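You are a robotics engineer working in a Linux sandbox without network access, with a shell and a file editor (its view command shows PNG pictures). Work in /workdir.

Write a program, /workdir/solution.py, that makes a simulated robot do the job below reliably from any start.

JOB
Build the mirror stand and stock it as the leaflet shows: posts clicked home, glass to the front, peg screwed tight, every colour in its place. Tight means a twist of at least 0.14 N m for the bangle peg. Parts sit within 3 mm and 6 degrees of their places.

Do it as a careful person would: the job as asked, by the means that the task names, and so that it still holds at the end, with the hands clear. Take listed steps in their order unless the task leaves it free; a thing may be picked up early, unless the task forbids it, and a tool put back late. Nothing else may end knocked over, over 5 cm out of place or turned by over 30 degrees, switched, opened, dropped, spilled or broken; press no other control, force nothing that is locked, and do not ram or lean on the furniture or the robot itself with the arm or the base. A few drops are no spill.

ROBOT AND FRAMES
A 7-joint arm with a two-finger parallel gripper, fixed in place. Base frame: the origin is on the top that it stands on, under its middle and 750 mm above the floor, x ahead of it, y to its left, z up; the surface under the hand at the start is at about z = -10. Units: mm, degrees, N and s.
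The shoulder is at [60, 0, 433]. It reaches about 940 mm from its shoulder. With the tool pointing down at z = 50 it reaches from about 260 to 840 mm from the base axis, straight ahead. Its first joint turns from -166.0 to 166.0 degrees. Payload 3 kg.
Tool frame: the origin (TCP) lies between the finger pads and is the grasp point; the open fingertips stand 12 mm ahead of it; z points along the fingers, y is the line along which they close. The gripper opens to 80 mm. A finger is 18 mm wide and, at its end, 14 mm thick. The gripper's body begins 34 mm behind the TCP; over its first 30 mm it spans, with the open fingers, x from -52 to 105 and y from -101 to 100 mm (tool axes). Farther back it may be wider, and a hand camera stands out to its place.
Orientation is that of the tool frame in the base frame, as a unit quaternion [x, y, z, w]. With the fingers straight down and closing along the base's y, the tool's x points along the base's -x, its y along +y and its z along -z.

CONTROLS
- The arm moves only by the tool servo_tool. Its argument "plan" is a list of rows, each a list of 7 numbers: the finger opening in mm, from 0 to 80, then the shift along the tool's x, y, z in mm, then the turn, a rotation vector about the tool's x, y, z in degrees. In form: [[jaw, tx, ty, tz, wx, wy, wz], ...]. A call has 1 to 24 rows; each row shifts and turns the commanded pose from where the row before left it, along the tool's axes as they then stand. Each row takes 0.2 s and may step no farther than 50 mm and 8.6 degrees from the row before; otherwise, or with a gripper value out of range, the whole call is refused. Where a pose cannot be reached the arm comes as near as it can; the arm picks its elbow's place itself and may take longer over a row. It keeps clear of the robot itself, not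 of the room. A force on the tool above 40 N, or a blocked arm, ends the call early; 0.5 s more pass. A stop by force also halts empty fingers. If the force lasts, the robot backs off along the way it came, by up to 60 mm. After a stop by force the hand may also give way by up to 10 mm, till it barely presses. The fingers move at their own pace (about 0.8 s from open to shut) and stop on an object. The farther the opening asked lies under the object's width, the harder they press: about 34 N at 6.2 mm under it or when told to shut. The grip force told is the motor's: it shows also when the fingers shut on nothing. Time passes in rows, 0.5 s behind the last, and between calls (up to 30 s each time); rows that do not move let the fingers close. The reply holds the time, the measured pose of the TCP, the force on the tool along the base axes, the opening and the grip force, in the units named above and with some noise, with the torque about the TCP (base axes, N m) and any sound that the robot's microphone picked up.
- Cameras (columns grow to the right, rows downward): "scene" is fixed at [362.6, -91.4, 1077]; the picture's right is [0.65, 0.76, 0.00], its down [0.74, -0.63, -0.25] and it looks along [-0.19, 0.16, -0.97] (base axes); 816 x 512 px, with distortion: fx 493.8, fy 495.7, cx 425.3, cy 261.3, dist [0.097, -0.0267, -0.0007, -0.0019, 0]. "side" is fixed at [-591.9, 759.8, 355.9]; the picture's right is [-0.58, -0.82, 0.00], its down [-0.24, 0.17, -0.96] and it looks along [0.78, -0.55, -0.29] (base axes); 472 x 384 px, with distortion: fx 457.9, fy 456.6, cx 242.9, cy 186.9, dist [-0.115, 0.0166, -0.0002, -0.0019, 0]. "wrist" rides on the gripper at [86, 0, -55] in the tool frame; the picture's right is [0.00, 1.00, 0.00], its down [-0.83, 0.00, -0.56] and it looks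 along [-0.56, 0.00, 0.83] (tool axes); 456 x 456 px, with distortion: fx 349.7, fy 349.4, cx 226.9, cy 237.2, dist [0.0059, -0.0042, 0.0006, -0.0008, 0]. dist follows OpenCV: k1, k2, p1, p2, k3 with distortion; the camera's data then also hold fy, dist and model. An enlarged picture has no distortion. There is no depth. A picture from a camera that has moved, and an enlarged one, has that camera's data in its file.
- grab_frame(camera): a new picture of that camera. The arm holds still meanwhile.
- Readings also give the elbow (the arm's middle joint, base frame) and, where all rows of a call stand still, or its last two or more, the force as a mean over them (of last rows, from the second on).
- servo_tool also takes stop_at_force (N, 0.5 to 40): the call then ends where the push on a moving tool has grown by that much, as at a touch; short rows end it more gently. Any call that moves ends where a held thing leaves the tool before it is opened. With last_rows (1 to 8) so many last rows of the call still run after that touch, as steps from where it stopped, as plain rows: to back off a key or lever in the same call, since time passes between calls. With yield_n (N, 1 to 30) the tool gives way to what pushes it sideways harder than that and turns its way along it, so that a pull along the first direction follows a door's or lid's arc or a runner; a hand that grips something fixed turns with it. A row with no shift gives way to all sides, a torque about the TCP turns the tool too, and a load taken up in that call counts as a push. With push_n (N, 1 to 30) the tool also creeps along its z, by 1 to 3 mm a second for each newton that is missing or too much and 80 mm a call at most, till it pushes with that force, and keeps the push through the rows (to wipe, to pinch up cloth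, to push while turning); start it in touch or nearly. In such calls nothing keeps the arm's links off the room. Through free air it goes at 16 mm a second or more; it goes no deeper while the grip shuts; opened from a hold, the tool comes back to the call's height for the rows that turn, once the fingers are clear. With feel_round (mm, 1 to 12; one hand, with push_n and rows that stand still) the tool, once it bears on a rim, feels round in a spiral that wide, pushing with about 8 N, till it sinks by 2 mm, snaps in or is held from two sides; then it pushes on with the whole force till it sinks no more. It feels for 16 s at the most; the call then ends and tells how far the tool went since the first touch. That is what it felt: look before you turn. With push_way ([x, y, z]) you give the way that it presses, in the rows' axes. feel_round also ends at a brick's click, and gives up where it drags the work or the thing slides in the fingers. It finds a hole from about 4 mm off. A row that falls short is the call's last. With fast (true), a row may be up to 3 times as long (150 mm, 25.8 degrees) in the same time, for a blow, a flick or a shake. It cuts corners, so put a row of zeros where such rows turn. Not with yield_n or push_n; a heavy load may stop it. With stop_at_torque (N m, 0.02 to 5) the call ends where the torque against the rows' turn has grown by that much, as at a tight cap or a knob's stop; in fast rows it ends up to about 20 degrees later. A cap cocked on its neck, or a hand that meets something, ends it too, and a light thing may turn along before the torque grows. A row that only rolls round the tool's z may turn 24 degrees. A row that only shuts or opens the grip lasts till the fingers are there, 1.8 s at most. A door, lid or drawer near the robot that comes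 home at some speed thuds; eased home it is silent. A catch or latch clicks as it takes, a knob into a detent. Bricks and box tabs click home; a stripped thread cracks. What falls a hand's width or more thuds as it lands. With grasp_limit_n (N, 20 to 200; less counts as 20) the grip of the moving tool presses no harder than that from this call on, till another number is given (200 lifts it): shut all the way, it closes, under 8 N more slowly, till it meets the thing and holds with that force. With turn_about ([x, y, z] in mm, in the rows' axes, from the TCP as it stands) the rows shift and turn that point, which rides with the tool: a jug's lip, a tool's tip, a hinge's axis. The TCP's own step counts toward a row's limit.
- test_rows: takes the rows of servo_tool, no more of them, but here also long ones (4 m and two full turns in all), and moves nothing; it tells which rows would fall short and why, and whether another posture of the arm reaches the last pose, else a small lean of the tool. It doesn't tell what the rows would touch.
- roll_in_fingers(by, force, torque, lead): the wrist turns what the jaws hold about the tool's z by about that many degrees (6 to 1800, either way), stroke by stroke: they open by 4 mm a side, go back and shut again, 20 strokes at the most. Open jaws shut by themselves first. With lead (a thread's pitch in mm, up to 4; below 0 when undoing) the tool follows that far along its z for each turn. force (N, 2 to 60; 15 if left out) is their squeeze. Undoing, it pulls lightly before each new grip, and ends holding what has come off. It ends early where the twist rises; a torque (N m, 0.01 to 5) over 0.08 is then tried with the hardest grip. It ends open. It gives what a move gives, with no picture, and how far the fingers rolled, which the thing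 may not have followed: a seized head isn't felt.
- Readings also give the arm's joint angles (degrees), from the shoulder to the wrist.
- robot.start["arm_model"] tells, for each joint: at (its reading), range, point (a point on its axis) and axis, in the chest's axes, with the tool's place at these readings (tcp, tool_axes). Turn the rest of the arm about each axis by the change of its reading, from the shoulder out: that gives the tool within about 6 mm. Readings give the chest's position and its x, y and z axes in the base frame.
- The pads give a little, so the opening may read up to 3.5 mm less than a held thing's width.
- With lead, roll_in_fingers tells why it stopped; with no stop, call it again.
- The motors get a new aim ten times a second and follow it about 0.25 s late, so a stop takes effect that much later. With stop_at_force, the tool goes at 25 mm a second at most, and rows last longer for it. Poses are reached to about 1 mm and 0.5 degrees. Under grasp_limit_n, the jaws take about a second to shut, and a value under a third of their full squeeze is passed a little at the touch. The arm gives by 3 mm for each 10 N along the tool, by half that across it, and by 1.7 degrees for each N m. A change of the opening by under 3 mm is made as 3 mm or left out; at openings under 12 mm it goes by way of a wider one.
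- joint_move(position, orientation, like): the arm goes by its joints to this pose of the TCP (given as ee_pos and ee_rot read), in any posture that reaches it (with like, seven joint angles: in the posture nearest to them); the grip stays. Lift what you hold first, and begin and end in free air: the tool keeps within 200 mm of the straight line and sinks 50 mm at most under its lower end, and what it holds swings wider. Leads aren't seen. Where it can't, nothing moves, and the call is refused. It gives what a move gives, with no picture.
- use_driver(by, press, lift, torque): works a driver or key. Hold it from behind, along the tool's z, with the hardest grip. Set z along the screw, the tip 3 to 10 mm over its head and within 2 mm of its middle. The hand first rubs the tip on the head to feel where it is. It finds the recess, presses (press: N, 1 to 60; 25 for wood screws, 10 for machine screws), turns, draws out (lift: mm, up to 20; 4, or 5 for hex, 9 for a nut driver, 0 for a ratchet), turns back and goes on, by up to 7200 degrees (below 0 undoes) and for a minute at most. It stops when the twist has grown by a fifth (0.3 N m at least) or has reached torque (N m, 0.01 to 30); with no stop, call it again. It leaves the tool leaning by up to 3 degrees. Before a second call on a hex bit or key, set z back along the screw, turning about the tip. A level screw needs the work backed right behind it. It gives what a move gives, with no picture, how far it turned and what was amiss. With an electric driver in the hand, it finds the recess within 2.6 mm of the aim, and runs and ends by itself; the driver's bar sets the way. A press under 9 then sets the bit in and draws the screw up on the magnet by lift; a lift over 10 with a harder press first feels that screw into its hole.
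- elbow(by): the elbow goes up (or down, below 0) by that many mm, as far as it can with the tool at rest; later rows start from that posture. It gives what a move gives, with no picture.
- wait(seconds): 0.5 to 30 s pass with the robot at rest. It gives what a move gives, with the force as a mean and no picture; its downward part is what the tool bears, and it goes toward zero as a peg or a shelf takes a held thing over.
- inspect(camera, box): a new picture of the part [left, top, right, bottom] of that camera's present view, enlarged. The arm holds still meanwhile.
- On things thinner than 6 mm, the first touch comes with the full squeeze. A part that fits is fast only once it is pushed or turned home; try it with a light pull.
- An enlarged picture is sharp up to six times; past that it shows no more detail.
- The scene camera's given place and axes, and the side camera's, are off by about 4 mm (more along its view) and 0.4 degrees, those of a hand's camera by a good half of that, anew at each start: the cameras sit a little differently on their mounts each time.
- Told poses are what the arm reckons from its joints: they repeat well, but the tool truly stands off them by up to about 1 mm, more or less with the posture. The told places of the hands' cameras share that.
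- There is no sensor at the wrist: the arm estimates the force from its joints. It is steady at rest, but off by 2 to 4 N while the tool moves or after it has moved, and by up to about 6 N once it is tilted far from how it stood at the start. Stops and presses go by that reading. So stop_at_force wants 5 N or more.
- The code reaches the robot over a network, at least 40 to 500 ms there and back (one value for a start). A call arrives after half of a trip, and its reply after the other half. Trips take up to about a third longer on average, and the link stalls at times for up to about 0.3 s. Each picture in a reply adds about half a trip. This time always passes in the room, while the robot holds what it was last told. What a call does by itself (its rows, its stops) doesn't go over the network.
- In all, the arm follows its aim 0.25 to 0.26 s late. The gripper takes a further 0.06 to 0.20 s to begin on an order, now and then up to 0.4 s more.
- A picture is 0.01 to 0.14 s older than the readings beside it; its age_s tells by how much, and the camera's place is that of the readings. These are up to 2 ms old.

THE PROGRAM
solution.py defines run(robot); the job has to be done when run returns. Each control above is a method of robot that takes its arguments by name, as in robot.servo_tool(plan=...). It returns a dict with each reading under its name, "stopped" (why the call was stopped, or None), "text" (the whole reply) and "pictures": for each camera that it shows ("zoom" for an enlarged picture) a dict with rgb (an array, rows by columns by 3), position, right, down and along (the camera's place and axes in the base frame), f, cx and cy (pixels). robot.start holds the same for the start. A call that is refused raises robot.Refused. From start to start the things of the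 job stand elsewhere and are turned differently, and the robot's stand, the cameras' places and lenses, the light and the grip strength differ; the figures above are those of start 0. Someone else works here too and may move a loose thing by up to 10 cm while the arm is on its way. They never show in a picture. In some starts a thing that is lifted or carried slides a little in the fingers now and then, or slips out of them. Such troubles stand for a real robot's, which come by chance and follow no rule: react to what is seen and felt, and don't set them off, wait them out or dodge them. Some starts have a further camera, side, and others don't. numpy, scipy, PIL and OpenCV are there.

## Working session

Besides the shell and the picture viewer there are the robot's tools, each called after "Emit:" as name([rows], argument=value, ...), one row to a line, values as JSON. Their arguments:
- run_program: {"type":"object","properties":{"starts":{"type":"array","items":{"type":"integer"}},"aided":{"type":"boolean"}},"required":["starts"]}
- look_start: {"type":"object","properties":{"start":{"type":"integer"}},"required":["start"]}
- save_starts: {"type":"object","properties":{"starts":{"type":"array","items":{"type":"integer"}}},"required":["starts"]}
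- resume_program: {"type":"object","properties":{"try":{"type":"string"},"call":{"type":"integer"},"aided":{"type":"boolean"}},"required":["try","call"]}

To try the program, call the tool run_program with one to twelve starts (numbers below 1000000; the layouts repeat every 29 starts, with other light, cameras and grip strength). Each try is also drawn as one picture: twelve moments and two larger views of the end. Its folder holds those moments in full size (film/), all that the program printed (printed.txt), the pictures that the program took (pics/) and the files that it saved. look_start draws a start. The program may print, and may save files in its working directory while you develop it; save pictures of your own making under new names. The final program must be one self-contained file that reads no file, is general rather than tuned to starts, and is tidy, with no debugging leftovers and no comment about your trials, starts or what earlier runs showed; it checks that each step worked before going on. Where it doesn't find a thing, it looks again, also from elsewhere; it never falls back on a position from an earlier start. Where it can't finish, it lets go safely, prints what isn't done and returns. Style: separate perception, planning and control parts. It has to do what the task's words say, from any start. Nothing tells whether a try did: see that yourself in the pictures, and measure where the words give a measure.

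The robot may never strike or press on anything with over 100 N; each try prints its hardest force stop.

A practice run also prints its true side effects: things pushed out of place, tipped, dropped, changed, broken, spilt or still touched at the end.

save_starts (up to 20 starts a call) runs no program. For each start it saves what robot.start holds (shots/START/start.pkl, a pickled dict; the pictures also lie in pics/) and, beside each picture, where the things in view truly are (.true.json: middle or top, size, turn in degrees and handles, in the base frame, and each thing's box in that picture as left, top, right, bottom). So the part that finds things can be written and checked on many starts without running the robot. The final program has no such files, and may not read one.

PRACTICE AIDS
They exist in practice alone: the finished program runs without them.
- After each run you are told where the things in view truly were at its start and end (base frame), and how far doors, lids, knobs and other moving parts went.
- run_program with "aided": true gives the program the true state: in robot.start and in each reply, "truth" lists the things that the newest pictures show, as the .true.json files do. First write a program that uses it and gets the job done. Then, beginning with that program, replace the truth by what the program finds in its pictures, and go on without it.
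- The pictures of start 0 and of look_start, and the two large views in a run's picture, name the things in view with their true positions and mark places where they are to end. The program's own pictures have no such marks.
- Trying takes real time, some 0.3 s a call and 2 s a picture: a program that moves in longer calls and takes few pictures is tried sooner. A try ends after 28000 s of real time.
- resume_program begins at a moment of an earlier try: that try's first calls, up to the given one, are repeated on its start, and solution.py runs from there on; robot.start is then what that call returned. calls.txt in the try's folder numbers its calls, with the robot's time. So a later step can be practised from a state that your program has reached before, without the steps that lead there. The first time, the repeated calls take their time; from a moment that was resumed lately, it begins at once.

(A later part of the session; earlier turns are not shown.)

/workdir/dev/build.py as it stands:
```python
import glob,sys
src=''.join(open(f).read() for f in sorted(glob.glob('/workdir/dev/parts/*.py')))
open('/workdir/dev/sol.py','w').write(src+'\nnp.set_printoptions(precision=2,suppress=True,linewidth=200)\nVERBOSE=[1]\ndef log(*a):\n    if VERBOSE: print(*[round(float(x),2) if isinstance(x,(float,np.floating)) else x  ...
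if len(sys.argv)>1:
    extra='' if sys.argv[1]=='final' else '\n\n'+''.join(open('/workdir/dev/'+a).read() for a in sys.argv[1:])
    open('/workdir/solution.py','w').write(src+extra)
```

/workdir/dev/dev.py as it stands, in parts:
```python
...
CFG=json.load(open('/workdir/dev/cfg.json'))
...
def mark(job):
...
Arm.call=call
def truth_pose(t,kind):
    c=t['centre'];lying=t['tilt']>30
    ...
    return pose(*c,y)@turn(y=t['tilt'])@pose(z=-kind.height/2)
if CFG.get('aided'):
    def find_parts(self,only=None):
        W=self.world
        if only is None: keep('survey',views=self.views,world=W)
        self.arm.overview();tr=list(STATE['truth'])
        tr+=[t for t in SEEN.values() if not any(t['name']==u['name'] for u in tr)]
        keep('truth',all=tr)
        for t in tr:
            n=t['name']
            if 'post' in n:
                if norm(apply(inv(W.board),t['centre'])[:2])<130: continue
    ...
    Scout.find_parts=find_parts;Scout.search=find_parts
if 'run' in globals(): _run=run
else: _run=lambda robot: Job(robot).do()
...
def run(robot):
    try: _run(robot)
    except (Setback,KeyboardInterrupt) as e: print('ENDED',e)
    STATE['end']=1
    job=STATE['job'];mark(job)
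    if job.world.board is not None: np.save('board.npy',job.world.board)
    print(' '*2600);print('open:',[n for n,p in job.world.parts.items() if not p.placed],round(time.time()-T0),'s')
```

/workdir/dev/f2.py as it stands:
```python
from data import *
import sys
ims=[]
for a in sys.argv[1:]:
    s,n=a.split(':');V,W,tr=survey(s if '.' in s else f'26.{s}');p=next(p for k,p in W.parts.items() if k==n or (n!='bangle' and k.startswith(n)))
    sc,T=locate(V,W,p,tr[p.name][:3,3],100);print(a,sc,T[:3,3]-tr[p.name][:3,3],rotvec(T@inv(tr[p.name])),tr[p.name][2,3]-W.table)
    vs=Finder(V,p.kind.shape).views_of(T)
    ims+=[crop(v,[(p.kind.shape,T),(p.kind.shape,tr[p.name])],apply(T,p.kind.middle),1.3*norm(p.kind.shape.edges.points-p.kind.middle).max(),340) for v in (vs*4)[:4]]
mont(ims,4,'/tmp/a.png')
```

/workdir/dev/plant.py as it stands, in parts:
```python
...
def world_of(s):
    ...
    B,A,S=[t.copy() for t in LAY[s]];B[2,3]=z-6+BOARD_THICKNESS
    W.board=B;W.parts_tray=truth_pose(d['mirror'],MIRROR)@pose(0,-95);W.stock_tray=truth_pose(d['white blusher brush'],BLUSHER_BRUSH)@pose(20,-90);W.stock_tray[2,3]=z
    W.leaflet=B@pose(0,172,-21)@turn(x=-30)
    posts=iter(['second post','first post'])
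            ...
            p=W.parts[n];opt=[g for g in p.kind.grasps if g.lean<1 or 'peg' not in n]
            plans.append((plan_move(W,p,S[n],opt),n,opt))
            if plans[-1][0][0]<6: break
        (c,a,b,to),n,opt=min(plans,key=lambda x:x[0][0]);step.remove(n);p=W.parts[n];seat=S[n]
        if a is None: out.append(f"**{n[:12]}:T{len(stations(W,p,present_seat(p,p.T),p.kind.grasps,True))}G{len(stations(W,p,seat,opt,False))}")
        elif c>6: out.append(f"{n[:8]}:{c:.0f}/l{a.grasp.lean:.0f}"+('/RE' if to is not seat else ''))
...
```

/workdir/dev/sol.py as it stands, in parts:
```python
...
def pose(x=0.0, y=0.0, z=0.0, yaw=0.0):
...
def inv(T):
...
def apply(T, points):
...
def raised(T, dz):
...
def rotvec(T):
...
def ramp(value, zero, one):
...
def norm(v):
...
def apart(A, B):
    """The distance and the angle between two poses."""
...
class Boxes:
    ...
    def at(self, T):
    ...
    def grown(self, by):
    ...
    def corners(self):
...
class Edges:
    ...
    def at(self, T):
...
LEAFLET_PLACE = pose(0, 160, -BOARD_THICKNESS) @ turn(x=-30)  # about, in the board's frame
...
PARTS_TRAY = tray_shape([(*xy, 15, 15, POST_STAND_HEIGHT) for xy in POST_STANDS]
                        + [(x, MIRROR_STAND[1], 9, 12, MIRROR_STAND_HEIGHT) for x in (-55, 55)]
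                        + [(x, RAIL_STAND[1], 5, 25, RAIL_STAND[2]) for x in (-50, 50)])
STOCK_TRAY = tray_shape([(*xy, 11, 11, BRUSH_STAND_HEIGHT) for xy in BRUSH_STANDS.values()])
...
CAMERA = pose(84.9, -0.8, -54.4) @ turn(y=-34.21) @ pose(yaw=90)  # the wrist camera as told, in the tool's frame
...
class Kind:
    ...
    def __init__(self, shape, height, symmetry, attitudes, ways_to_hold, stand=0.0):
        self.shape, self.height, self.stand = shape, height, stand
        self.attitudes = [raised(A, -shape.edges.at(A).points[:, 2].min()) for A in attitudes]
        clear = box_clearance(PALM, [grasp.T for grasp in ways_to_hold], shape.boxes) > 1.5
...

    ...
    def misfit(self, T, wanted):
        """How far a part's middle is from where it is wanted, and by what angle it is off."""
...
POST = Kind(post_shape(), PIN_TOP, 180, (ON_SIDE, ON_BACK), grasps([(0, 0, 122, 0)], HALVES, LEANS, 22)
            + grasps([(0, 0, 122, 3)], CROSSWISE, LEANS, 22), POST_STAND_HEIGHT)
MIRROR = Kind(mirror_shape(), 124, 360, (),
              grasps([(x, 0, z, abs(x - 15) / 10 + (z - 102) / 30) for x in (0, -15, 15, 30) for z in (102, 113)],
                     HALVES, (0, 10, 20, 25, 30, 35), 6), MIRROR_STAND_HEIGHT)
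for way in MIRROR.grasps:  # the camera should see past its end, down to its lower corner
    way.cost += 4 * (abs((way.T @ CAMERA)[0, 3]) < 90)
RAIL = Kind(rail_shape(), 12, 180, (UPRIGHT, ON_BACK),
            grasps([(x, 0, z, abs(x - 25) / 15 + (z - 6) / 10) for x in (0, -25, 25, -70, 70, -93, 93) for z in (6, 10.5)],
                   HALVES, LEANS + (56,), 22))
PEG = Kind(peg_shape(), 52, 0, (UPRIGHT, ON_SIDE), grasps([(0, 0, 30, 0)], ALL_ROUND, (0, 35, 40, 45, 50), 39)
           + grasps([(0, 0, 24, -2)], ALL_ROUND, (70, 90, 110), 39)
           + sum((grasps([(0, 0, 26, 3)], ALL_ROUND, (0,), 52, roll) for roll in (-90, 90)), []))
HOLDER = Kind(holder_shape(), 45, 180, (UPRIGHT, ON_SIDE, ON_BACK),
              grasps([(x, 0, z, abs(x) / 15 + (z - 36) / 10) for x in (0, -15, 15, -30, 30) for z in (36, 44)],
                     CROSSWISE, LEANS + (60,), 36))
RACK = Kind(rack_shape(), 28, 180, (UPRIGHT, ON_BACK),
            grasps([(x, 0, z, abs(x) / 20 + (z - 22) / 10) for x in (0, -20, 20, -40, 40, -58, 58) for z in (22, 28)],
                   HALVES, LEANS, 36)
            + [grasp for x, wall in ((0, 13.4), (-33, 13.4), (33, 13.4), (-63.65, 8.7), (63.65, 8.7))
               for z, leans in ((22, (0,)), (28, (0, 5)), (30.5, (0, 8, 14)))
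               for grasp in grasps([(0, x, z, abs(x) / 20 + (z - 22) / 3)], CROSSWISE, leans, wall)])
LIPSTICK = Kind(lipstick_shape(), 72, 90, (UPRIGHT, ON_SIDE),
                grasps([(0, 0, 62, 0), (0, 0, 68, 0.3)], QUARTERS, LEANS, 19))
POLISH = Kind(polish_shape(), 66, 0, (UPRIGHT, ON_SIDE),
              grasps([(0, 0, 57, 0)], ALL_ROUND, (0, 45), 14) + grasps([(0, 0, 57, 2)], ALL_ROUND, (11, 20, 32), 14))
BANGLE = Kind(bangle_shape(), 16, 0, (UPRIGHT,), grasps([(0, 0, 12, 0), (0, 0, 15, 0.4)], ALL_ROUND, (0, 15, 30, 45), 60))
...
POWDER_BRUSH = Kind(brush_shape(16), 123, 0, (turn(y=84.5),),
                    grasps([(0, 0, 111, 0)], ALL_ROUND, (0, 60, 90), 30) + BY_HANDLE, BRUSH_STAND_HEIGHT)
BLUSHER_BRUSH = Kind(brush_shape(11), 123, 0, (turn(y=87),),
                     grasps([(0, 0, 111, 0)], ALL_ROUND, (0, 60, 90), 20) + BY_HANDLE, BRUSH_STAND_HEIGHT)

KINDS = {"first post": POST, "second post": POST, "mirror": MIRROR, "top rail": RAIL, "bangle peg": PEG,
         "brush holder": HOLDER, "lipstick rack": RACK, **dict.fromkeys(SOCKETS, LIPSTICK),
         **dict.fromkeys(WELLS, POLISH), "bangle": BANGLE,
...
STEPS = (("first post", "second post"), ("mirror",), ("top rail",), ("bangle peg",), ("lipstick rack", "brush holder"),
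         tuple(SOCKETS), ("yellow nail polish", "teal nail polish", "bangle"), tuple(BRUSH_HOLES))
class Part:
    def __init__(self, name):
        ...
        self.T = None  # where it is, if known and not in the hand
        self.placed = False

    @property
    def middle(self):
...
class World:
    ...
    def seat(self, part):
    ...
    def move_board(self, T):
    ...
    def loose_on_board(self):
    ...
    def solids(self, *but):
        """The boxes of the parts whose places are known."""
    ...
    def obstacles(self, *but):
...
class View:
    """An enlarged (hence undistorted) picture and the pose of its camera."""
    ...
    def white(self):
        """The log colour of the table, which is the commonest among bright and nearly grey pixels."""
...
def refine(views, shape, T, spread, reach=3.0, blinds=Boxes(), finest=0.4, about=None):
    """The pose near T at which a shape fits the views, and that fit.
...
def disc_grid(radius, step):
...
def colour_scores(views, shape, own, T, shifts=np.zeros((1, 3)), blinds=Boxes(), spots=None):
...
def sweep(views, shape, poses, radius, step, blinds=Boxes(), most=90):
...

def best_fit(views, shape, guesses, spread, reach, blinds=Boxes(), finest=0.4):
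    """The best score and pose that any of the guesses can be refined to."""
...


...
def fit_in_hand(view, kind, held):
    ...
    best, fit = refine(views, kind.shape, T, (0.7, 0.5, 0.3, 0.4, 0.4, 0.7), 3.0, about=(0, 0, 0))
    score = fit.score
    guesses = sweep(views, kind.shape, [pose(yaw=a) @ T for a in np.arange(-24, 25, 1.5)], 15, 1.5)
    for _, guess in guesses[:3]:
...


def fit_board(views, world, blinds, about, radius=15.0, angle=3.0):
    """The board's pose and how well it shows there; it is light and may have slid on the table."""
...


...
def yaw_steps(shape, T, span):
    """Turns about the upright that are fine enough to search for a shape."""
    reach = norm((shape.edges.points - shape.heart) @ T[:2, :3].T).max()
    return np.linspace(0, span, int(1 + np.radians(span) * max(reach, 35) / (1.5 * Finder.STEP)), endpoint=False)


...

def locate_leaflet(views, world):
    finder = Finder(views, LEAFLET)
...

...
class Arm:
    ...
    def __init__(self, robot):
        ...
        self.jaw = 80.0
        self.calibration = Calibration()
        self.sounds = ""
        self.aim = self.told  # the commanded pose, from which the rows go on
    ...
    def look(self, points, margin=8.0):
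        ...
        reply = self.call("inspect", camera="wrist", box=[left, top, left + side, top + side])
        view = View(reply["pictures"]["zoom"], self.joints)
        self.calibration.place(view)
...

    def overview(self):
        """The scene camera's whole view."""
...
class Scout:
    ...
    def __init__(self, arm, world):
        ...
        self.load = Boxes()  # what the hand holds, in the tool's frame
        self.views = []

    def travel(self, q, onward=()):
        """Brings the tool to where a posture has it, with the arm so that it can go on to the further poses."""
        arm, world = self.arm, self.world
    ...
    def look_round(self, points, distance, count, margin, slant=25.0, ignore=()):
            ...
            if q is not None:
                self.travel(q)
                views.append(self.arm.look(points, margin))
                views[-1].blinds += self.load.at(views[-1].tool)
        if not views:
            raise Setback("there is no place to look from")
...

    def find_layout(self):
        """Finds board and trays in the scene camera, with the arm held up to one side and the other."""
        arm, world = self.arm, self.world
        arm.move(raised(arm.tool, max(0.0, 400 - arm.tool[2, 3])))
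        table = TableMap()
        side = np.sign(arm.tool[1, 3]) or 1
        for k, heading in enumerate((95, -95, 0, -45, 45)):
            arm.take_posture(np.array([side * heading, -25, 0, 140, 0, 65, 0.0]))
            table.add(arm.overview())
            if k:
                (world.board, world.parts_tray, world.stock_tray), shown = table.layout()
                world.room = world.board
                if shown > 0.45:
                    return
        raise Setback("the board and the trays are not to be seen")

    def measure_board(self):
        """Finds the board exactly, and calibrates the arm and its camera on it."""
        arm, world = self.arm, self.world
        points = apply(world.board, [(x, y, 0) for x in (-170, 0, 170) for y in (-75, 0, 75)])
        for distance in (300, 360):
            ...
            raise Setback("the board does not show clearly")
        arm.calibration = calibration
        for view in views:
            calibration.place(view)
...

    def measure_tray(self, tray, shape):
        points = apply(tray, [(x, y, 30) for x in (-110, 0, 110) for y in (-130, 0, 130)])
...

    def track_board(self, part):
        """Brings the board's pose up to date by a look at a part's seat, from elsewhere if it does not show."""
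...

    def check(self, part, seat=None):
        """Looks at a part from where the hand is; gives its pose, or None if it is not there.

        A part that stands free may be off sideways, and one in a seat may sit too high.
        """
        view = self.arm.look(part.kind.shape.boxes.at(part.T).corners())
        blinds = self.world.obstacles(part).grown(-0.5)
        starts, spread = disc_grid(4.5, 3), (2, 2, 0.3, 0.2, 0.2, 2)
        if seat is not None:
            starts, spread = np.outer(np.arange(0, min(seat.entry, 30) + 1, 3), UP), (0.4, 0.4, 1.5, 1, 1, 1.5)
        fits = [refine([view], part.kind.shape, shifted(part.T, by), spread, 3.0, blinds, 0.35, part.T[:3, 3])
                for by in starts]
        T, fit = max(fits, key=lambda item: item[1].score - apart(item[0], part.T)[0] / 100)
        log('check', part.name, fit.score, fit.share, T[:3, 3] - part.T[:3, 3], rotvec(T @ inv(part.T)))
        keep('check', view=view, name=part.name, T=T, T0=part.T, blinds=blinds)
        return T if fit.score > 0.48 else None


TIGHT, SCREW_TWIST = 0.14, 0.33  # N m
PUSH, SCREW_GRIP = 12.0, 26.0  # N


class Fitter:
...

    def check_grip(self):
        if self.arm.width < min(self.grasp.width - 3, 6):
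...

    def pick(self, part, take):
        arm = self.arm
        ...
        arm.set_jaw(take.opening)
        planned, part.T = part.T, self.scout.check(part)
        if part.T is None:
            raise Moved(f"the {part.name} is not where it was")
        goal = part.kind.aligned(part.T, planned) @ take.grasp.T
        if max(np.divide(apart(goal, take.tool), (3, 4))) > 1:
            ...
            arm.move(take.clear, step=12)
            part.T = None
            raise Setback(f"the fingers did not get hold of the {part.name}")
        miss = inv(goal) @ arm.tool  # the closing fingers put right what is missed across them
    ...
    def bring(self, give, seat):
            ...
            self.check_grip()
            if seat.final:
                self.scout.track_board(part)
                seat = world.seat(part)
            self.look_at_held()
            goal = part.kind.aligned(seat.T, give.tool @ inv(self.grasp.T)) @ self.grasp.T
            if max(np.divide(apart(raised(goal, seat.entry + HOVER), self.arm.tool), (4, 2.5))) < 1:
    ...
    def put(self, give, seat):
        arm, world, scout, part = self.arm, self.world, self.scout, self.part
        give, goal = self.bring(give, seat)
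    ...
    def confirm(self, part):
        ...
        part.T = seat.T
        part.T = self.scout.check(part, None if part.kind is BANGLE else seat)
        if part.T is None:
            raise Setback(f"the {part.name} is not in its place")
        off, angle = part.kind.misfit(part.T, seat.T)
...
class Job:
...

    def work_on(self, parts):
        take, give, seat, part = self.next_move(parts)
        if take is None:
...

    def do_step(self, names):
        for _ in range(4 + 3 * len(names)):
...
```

```bash
cd /workdir/dev && cat > ed.py <<'EOF'
import glob
def _find(path,a):
    cands=[path] if '/' in path else glob.glob(f'/workdir/dev/parts/{path}*')+sorted(glob.glob('/workdir/dev/parts/*.py'))
    for p in cands:
        s=open(p).read()
        if a in s: return p,s
    print('!!! NOT FOUND',path,repr(a[:90]));return None,None
def sub(path,a,b,n=1):
    p,s=_find(path,a)
    if p: open(p,'w').write(s.replace(a,b) if n==0 else s.replace(a,b,n))
def between(path,a,b,new):
    p,s=_find(path,a)
    if not p: return
    i=s.index(a);j=len(s) if b is None else s.find(b,i+1)
    if j<0: print('!!! END NOT FOUND',path,repr(b));return
    open(p,'w').write(s[:i]+new+s[j:])
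EOF
python3 - <<'EOF'
from ed import *
between('30','    score = fit.score\n    guesses = sweep(views, kind.shape','def fit_board','''    score, evidence = fit.score, fit.evidence
    guesses = sweep(views, kind.shape, [pose(yaw=a) @ T for a in np.arange(-24, 25, 1.5)], 15, 1.5)
    for _, guess in guesses[:3]:
        slid_to, fit = refine(views, kind.shape, guess, (2, 2, 0.3, 0.4, 0.4, 2), 3.0, about=(0, 0, 0))
        doubt = 0.04 + sum(apart(slid_to @ inv(T), pose())) / 200
        if fit.score - doubt > score and fit.evidence > evidence:
            best, score = slid_to, fit.score - doubt
    return pads @ best, score


def fit_closely(view, part, blinds, seat=None):
    """A part's pose in a close view, or None if it does not show.

    A part that stands free may be off sideways, and one in a seat may sit too high.
    """
    shape = part.kind.shape
    if seat is None:
        yaws = np.arange(-5, 6) * 70 / max(level_reach(shape, part.T), 28)
        guesses = [T for _, T in sweep([view], shape, spun(part.T, yaws, shape.heart), 6, 1.2, blinds)[:4]]
        spread = (1.5, 1.5, 0.3, 0.2, 0.2, 2)
    else:
        guesses = [raised(part.T, dz) for dz in np.arange(3, min(seat.entry, 30) + 1, 3)]
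        spread = (0.4, 0.4, 1.5, 1, 1, 1.5)
    fits = [refine([view], shape, T, spread, 3.0, blinds, 0.35, part.T[:3, 3]) for T in [part.T] + guesses]
    T, fit = max(fits, key=lambda item: item[1].score - apart(item[0], part.T)[0] / 100)
    colour = colour_scores([view], shape, part.colour, T, blinds=blinds)[0]
    log('check', part.name, fit.score, colour, fit.share, T[:3, 3] - part.T[:3, 3], rotvec(T @ inv(part.T)))
    keep('check', view=view, name=part.name, T=T, T0=part.T, blinds=blinds)
    return T if fit.score > 0.52 - 0.16 * ramp(colour, 0.1, 0.5) else None


''')
sub('34','''    reach = norm((shape.edges.points - shape.heart) @ T[:2, :3].T).max()
    return np.linspace(0, span, int(1 + np.radians(span) * max(reach, 35) / (1.5 * Finder.STEP)), endpoint=False)''','''    count = np.radians(span) * max(level_reach(shape, T), 35) / (1.5 * Finder.STEP)
    return np.linspace(0, span, 1 + int(count), endpoint=False)''')
sub('30','def best_fit(','''def level_reach(shape, T):
    """How far a shape reaches sideways from its heart."""
    return norm((shape.edges.points - shape.heart) @ T[:2, :3].T).max()


def best_fit(''')
sub('34','''def locate_leaflet''','''def relocate(views, world, part):
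    """A part's pose as the views show it near where it was: None if it is gone, the old one if they do not show the place."""
    finder = Finder(views, part.kind.shape, part.colour, world.solids(part).grown(-0.5))
    views = finder.views_of(part.T)
    if len(views) < 2:
        return part.T
    score, T = finder.settle(views, part.T, LEVEL)
    log('relocate', part.name, score, *apart(T, part.T))
    return T if score > LIKELY else None


def locate_leaflet''')
sub('20','''        self.placed = False

    @property''','''        self.last_place = None  # round where to look for it otherwise
        self.placed = False

    def lose(self):
        self.last_place, self.T, self.placed = self.middle, None, False

    @property''')
sub('20','''for way in MIRROR.grasps:  # the camera should see past its end, down to its lower corner
    way.cost += 4 * (abs((way.T @ CAMERA)[0, 3]) < 90)
''','')
sub('20','''
KINDS = {''','''
for way in MIRROR.grasps:  # the camera should see past the mirror's end, down to its lower corner
    way.cost += 4 * (abs((way.T @ CAMERA)[0, 3]) < 90)
for way in POST.grasps + LIPSTICK.grasps + POLISH.grasps + POWDER_BRUSH.grasps + BLUSHER_BRUSH.grasps:
    way.cost += 4 * ramp(norm((way.T @ CAMERA)[:2, 3]), 55, 20)  # and it should see slim things from their side

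KINDS = {''')
sub('60','''        self.calibration = Calibration()
''','''        self.calibration, self.cast = Calibration(), None
''')
sub('60','View(reply["pictures"]["zoom"], self.joints)','View(reply["pictures"]["zoom"], self.joints, self.cast)')
between('60','    def overview(self)',None,'''    def overview(self, camera):
        """A camera's whole view."""
        height, width = self.lenses[camera]["rgb"].shape[:2]
        return View(self.call("inspect", camera=camera, box=[0, 0, width, height])["pictures"]["zoom"])
''')
between('62','    def find_layout','    def measure_board','''    def find_layout(self):
        """Finds the board and the trays roughly, with the arm held high at one heading after another."""
        arm, world = self.arm, self.world
        arm.move(raised(arm.tool, max(0.0, 400 - arm.tool[2, 3])))
        table = TableMap()
        side = np.sign(arm.tool[1, 3]) or 1
        for heading in (85, 30, -30, -85, 0):
            arm.take_posture(np.array([side * heading, -20, 0, 120, 0, 102, 0.0]))
            for camera in ("scene", "wrist"):
                table.add(arm.overview(camera))
            poses, shown = table.layout()
            log('layout', shown)
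            if shown > 0.7:
                break
        if shown < 0.4:
            raise Setback("the board and the trays are not to be seen")
        world.board, world.parts_tray, world.stock_tray = poses
        world.room = world.board

''')
sub('62','''        arm.calibration = calibration
''','''        arm.calibration, arm.cast = calibration, np.median([view.white[1:] for view in views], 0)
''')
between('62','    def measure_tray','    def track_board','''    def look_over(self, centre, count=3):
        """Wide pictures of the table round a point."""
        points = disc_grid(160, 110) + (*centre[:2], self.world.table + 36)
        return self.look_round(points, 400, count, 150, 20)

    def measure_tray(self, rough, shape):
        views = []
        for _ in range(2):
            views += self.look_over(rough[:3, 3])
            score, tray = locate_tray(views, shape, rough)
            log('tray', score)
            if score > LIKELY:
                return tray, views
        raise Setback("a tray does not show clearly")

    def measure_leaflet(self, views):
        """Finds the leaflet; as long as it is not found, all the room where it may stand is avoided."""
        world = self.world
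        points = apply(world.board @ LEAFLET_PLACE, [(x, -40, z) for x in (0, 125, 250) for z in (40, 120)])
        for _ in range(2):
            views += self.look_round(points, 400, 1, 200, 45)
            score, leaflet = locate_leaflet(views, world)
            log('leaflet', score)
            if score > SURE:
                world.leaflet = leaflet
                return

    def survey(self):
        """Finds everything that is on the table."""
        world = self.world
        self.find_layout()
        views = self.measure_board()
        self.measure_leaflet(views)
        world.stock_tray, stock_views = self.measure_tray(world.stock_tray, STOCK_TRAY)
        world.parts_tray, parts_views = self.measure_tray(world.parts_tray, PARTS_TRAY)
        views += stock_views + parts_views
        keep('survey', views=views, world=world)
        for part in world.parts.values():
            part.last_place = (world.parts_tray if part.kind in (POST, MIRROR, RAIL, PEG) else world.stock_tray)[:3, 3]
            self.spot(part, views, part.last_place, SURE)
        self.find_lost()

    def spot(self, part, views, centre, least, radius=330):
        """Takes a part's pose from the views if it shows well enough; gives the best sighting anyway."""
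        score, T = locate(views, self.world, part, centre, radius)
        log('spot', part.name, score, None if T is None else np.array([apply(T, part.kind.middle), T[:3, 2]]).ravel())
        if score > least:
            part.T = T
        return score, T

    def review(self, views):
        """Brings the trays and the loose parts that some views show up to date."""
        world = self.world
        for tray, shape in ((world.parts_tray, PARTS_TRAY), (world.stock_tray, STOCK_TRAY)):
            score, T = locate_tray(views, shape, tray, 110)
            if score > SURE and apart(T, tray)[0] > 3:
                log('tray moved', score, *apart(T, tray))
                tray[:] = T
        for part in world.parts.values():
            if part.T is not None and not part.placed:
                part.last_place, part.T = part.middle, relocate(views, world, part)

    def find_lost(self):
        """Searches for every part whose place is not known: round where it was last, then all over the table."""
        world = self.world
        stops = apply(world.board, [(0, 0, 0), (330, 60, 0), (500, -150, 0), (0, -220, 0), (-500, -150, 0), (-330, 60, 0)])
        while lost := [part for part in world.parts.values() if part.T is None]:
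            part = lost[0]
            for centre in [part.last_place] + sorted(stops, key=lambda stop: norm(stop - part.last_place)):
                views = self.look_over(centre)
                keep('search', views=views, world=world, name=part.name)
                self.review(views)
                score, T = self.spot(part, views, centre, SURE)
                if part.T is None and score > 0.22:
                    views += self.look_round(part.kind.shape.boxes.at(T).corners(), 260, 2, 45)
                    self.spot(part, views, apply(T, part.kind.middle), LIKELY, 100)
                for other in lost[1:]:
                    if other.T is None:
                        self.spot(other, views, centre, SURE)
                if part.T is not None:
                    break
            else:
                raise Setback(f"the {part.name} is not to be found")

''')
sub('62','''        self.views = []

    def travel''','''
    def travel''')
between('62','    def check(self',None,'''    def check(self, part, seat=None):
        """Looks at a part from where the hand is and takes its pose from that; tells whether it is there."""
        view = self.arm.look(part.kind.shape.boxes.at(part.T).corners())
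        T = fit_closely(view, part, self.world.obstacles(part).grown(-0.5), seat)
        if T is None:
            part.lose()
        part.T = T
        return T is not None

    def inspect_work(self):
        """Looks at the board from several sides; a part that is not in its place any more counts as lost."""
        world = self.world
        placed = [part for part in world.parts.values() if part.placed]
        views = self.look_round(np.array([part.middle for part in placed]), 340, 3, 70, 35, placed)
        board, score = fit_board(views, world, world.loose_on_board().grown(1.0), world.board[:3, 3])
        if score > 0.4:
            world.move_board(board)
        keep('final', views=views, world=world)
        for part in placed:
            if part.kind not in (POST, MIRROR, RAIL, PEG, RACK, HOLDER) and relocate(views, world, part) is None:
                part.lose()
''')
sub('64','''        planned, part.T = part.T, self.scout.check(part)
        if part.T is None:
''','''        planned = part.T
        if not self.scout.check(part):
''')
sub('64','''            part.T = None
            raise Setback(f"the fingers''','''            part.lose()
            raise Setback(f"the fingers''')
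between('64','    def check_grip','    def pick','''    def has_dropped(self):
        """Whether the part has left the fingers; it then counts as lost below the hand."""
        if self.part is None or self.arm.width > min(self.grasp.width - 3, 6):
            return False
        print(f"The {self.part.name} has slipped out of the hand.")
        self.part.last_place = self.arm.tool[:3, 3]
        self.hold(None, None)
        return True

    def check_grip(self):
        if self.has_dropped():
            raise Moved("the hand is empty")

''')
sub('64','''        part.T = self.scout.check(part, None if part.kind is BANGLE else seat)
        if part.T is None:
''','''        if not self.scout.check(part, None if part.kind is BANGLE else seat):
''')
sub('64','''        if seat.final:
            self.confirm(part)
''','''        if seat.final:
            self.confirm(part)
        else:
            scout.check(part)
''')
sub('64','arm, world, scout, part = self.arm, self.world, self.scout, self.part','arm, scout, part = self.arm, self.scout, self.part')
sub('70','''            if part.T is None:
                self.scout.search(part)
''','')
sub('70','''    def work_on(self, parts):
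''','''    def find_lost(self):
        """Searches for lost parts; one that turns up in its place is done."""
        lost = [part for part in self.world.parts.values() if part.T is None]
        self.scout.find_lost()
        for part in lost:
            off, angle = part.kind.misfit(part.T, self.world.seat(part).T)
            part.placed = off < 2.5 and angle < 5

    def work_on(self, parts):
''')
sub('62','''                self.travel(q)
                views.append''','''                self.travel(q)
                if self.arm.jaw < 80 and not len(self.load.T):
                    self.arm.set_jaw(80)
                views.append''')
between('70','    def do_step',None,'''    def open_parts(self, names):
        return [self.world.parts[name] for name in names if not self.world.parts[name].placed]

    def do_step(self, names):
        for _ in range(6 + 4 * len(names)):
            try:
                self.find_lost()
                if not self.open_parts(names):
                    return
                mark(self)
                self.work_on(self.open_parts(names))
            except Setback as setback:
                print("Setback:", setback)
                self.recover(setback)
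        raise Setback("a step does not work out")

    def recover(self, setback):
        """Gets the hand empty, and keeps in mind where things went wrong."""
        fitter = self.fitter
        if not fitter.has_dropped() and fitter.station is not None and not isinstance(setback, Moved):
            self.world.mishaps.append(fitter.station.tool)
        if fitter.part is not None:
            fitter.set_down()

    def do(self):
        self.scout.survey()
        for _ in range(3):
            for names in STEPS:
                self.do_step(names)
            self.scout.inspect_work()
            if not self.open_parts(KINDS):
                return


def run(robot):
    job = Job(robot)
    try:
        job.do()
    except Setback as setback:
        print("Stopping:", setback)
    left = [part.name for part in job.open_parts(KINDS)]
    print("Not done: " + ", ".join(left) if left else "The mirror stand is built and stocked.")
''')
between('/workdir/dev/dev.py',"def truth_pose","if 'run' in globals()",'''if CFG.get('aided'):
    SEEN={}
    _look=Arm.look
    def look(self,*a):
        v=_look(self,*a);SEEN.update({(t['name'],str(t['centre']) if 'post' in t['name'] else ''):t for t in STATE['truth']});return v
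    Arm.look=look
    _survey=Scout.survey
    def survey(self): _survey(self);keep('truth',all=list(SEEN.values()))
    Scout.survey=survey
''')
sub('/workdir/dev/dev.py',"    except (Setback,KeyboardInterrupt) as e: print('ENDED',e)","    except (Setback,KeyboardInterrupt) as e: print('ENDED',e)\n    except Exception: import traceback;print('CRASH',traceback.format_exc())")
sub('/workdir/dev/dev.py',"print('open:',[n for n,p in job.world.parts.items() if not p.placed],","print('open:',[n for n,p in job.world.parts.items() if not p.placed][:3],")
P='/workdir/dev/plant.py'
sub(P,'W.board=B;','W.room=W.board=B;')
sub(P,'pose(0,172,-21)','pose(0,158,-21)')
sub(P,'plan_move(W,p,S[n],opt)','plan_move(W,p,S[n])')
sub(P,'len(stations(W,p,seat,opt,False))','len(giving_stations(W,p,seat,p.kind.grasps))')
EOF
python3 build.py dev.py; python3 -m pyflakes sol.py 2>/dev/null | head; python3 f1.py 7 25
```

```text
== 7 leaflet 0.77 [ 12.81 151.68] 1.3 stock 0.73 [-20.38  89.47] 0.1 parts 0.66 [-0.18 94.26] -0.5 2s
 firpo 0.72 | secpo 0.73 | mirmi 0.61 | topra 0.79 !!1.4mm 4d 9s | banpe 0.87 | bruho 0.71 | lipra 0.79 | redli 0.64 !!1.0mm 4d | pinli 0.71 | orali 0.70 | purli 0.69 | teapo 0.77 | yelpo 0.77 |[-0.34 -0.12] banba 0.62 !!8.7mm 3d | blabr 0.73 !!3.0mm 2d 5s | whibr 0.67 |
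== 25 leaflet 0.74 [  0.44 160.8 ] 0.3 stock 0.69 [-18.94  91.1 ] -0.1 parts 0.67 [-0.93 95.2 ] 0.4 2s
 firpo 0.68 | secpo 0.71 | mirmi 0.63 | topra 0.74 | banpe 0.82 | bruho 0.65 | lipra 0.78 | redli 0.74 | pinli 0.78 | orali 0.74 | purli 0.73 | teapo 0.72 | yelpo 0.75 |[-0.18 -1.42] banba 0.72 !!3.8mm 5d | blabr 0.77 !!2.0mm 3d 8s | whibr 0.65 |
```

```bash
cd /workdir/dev && python3 - <<'EOF'
from ed import *
sub('20','self.attitudes = [raised(A, -shape.edges.at(A).points[:, 2].min()) for A in attitudes]','self.attitudes = [raised(A, -shape.edges.at(A).points[:, 2].min(initial=0)) for A in attitudes]')
EOF
python3 build.py dev.py; python3 f1.py 7 | grep -o '|[^|]*banba[^|]*'; export OMP_NUM_THREADS=1 OPENBLAS_NUM_THREADS=1; nohup nice python3 plant.py $(seq 0 39) > /tmp/plant.txt 2>&1 &
```

```text
|[0.66 0.39] banba 0.67 
```

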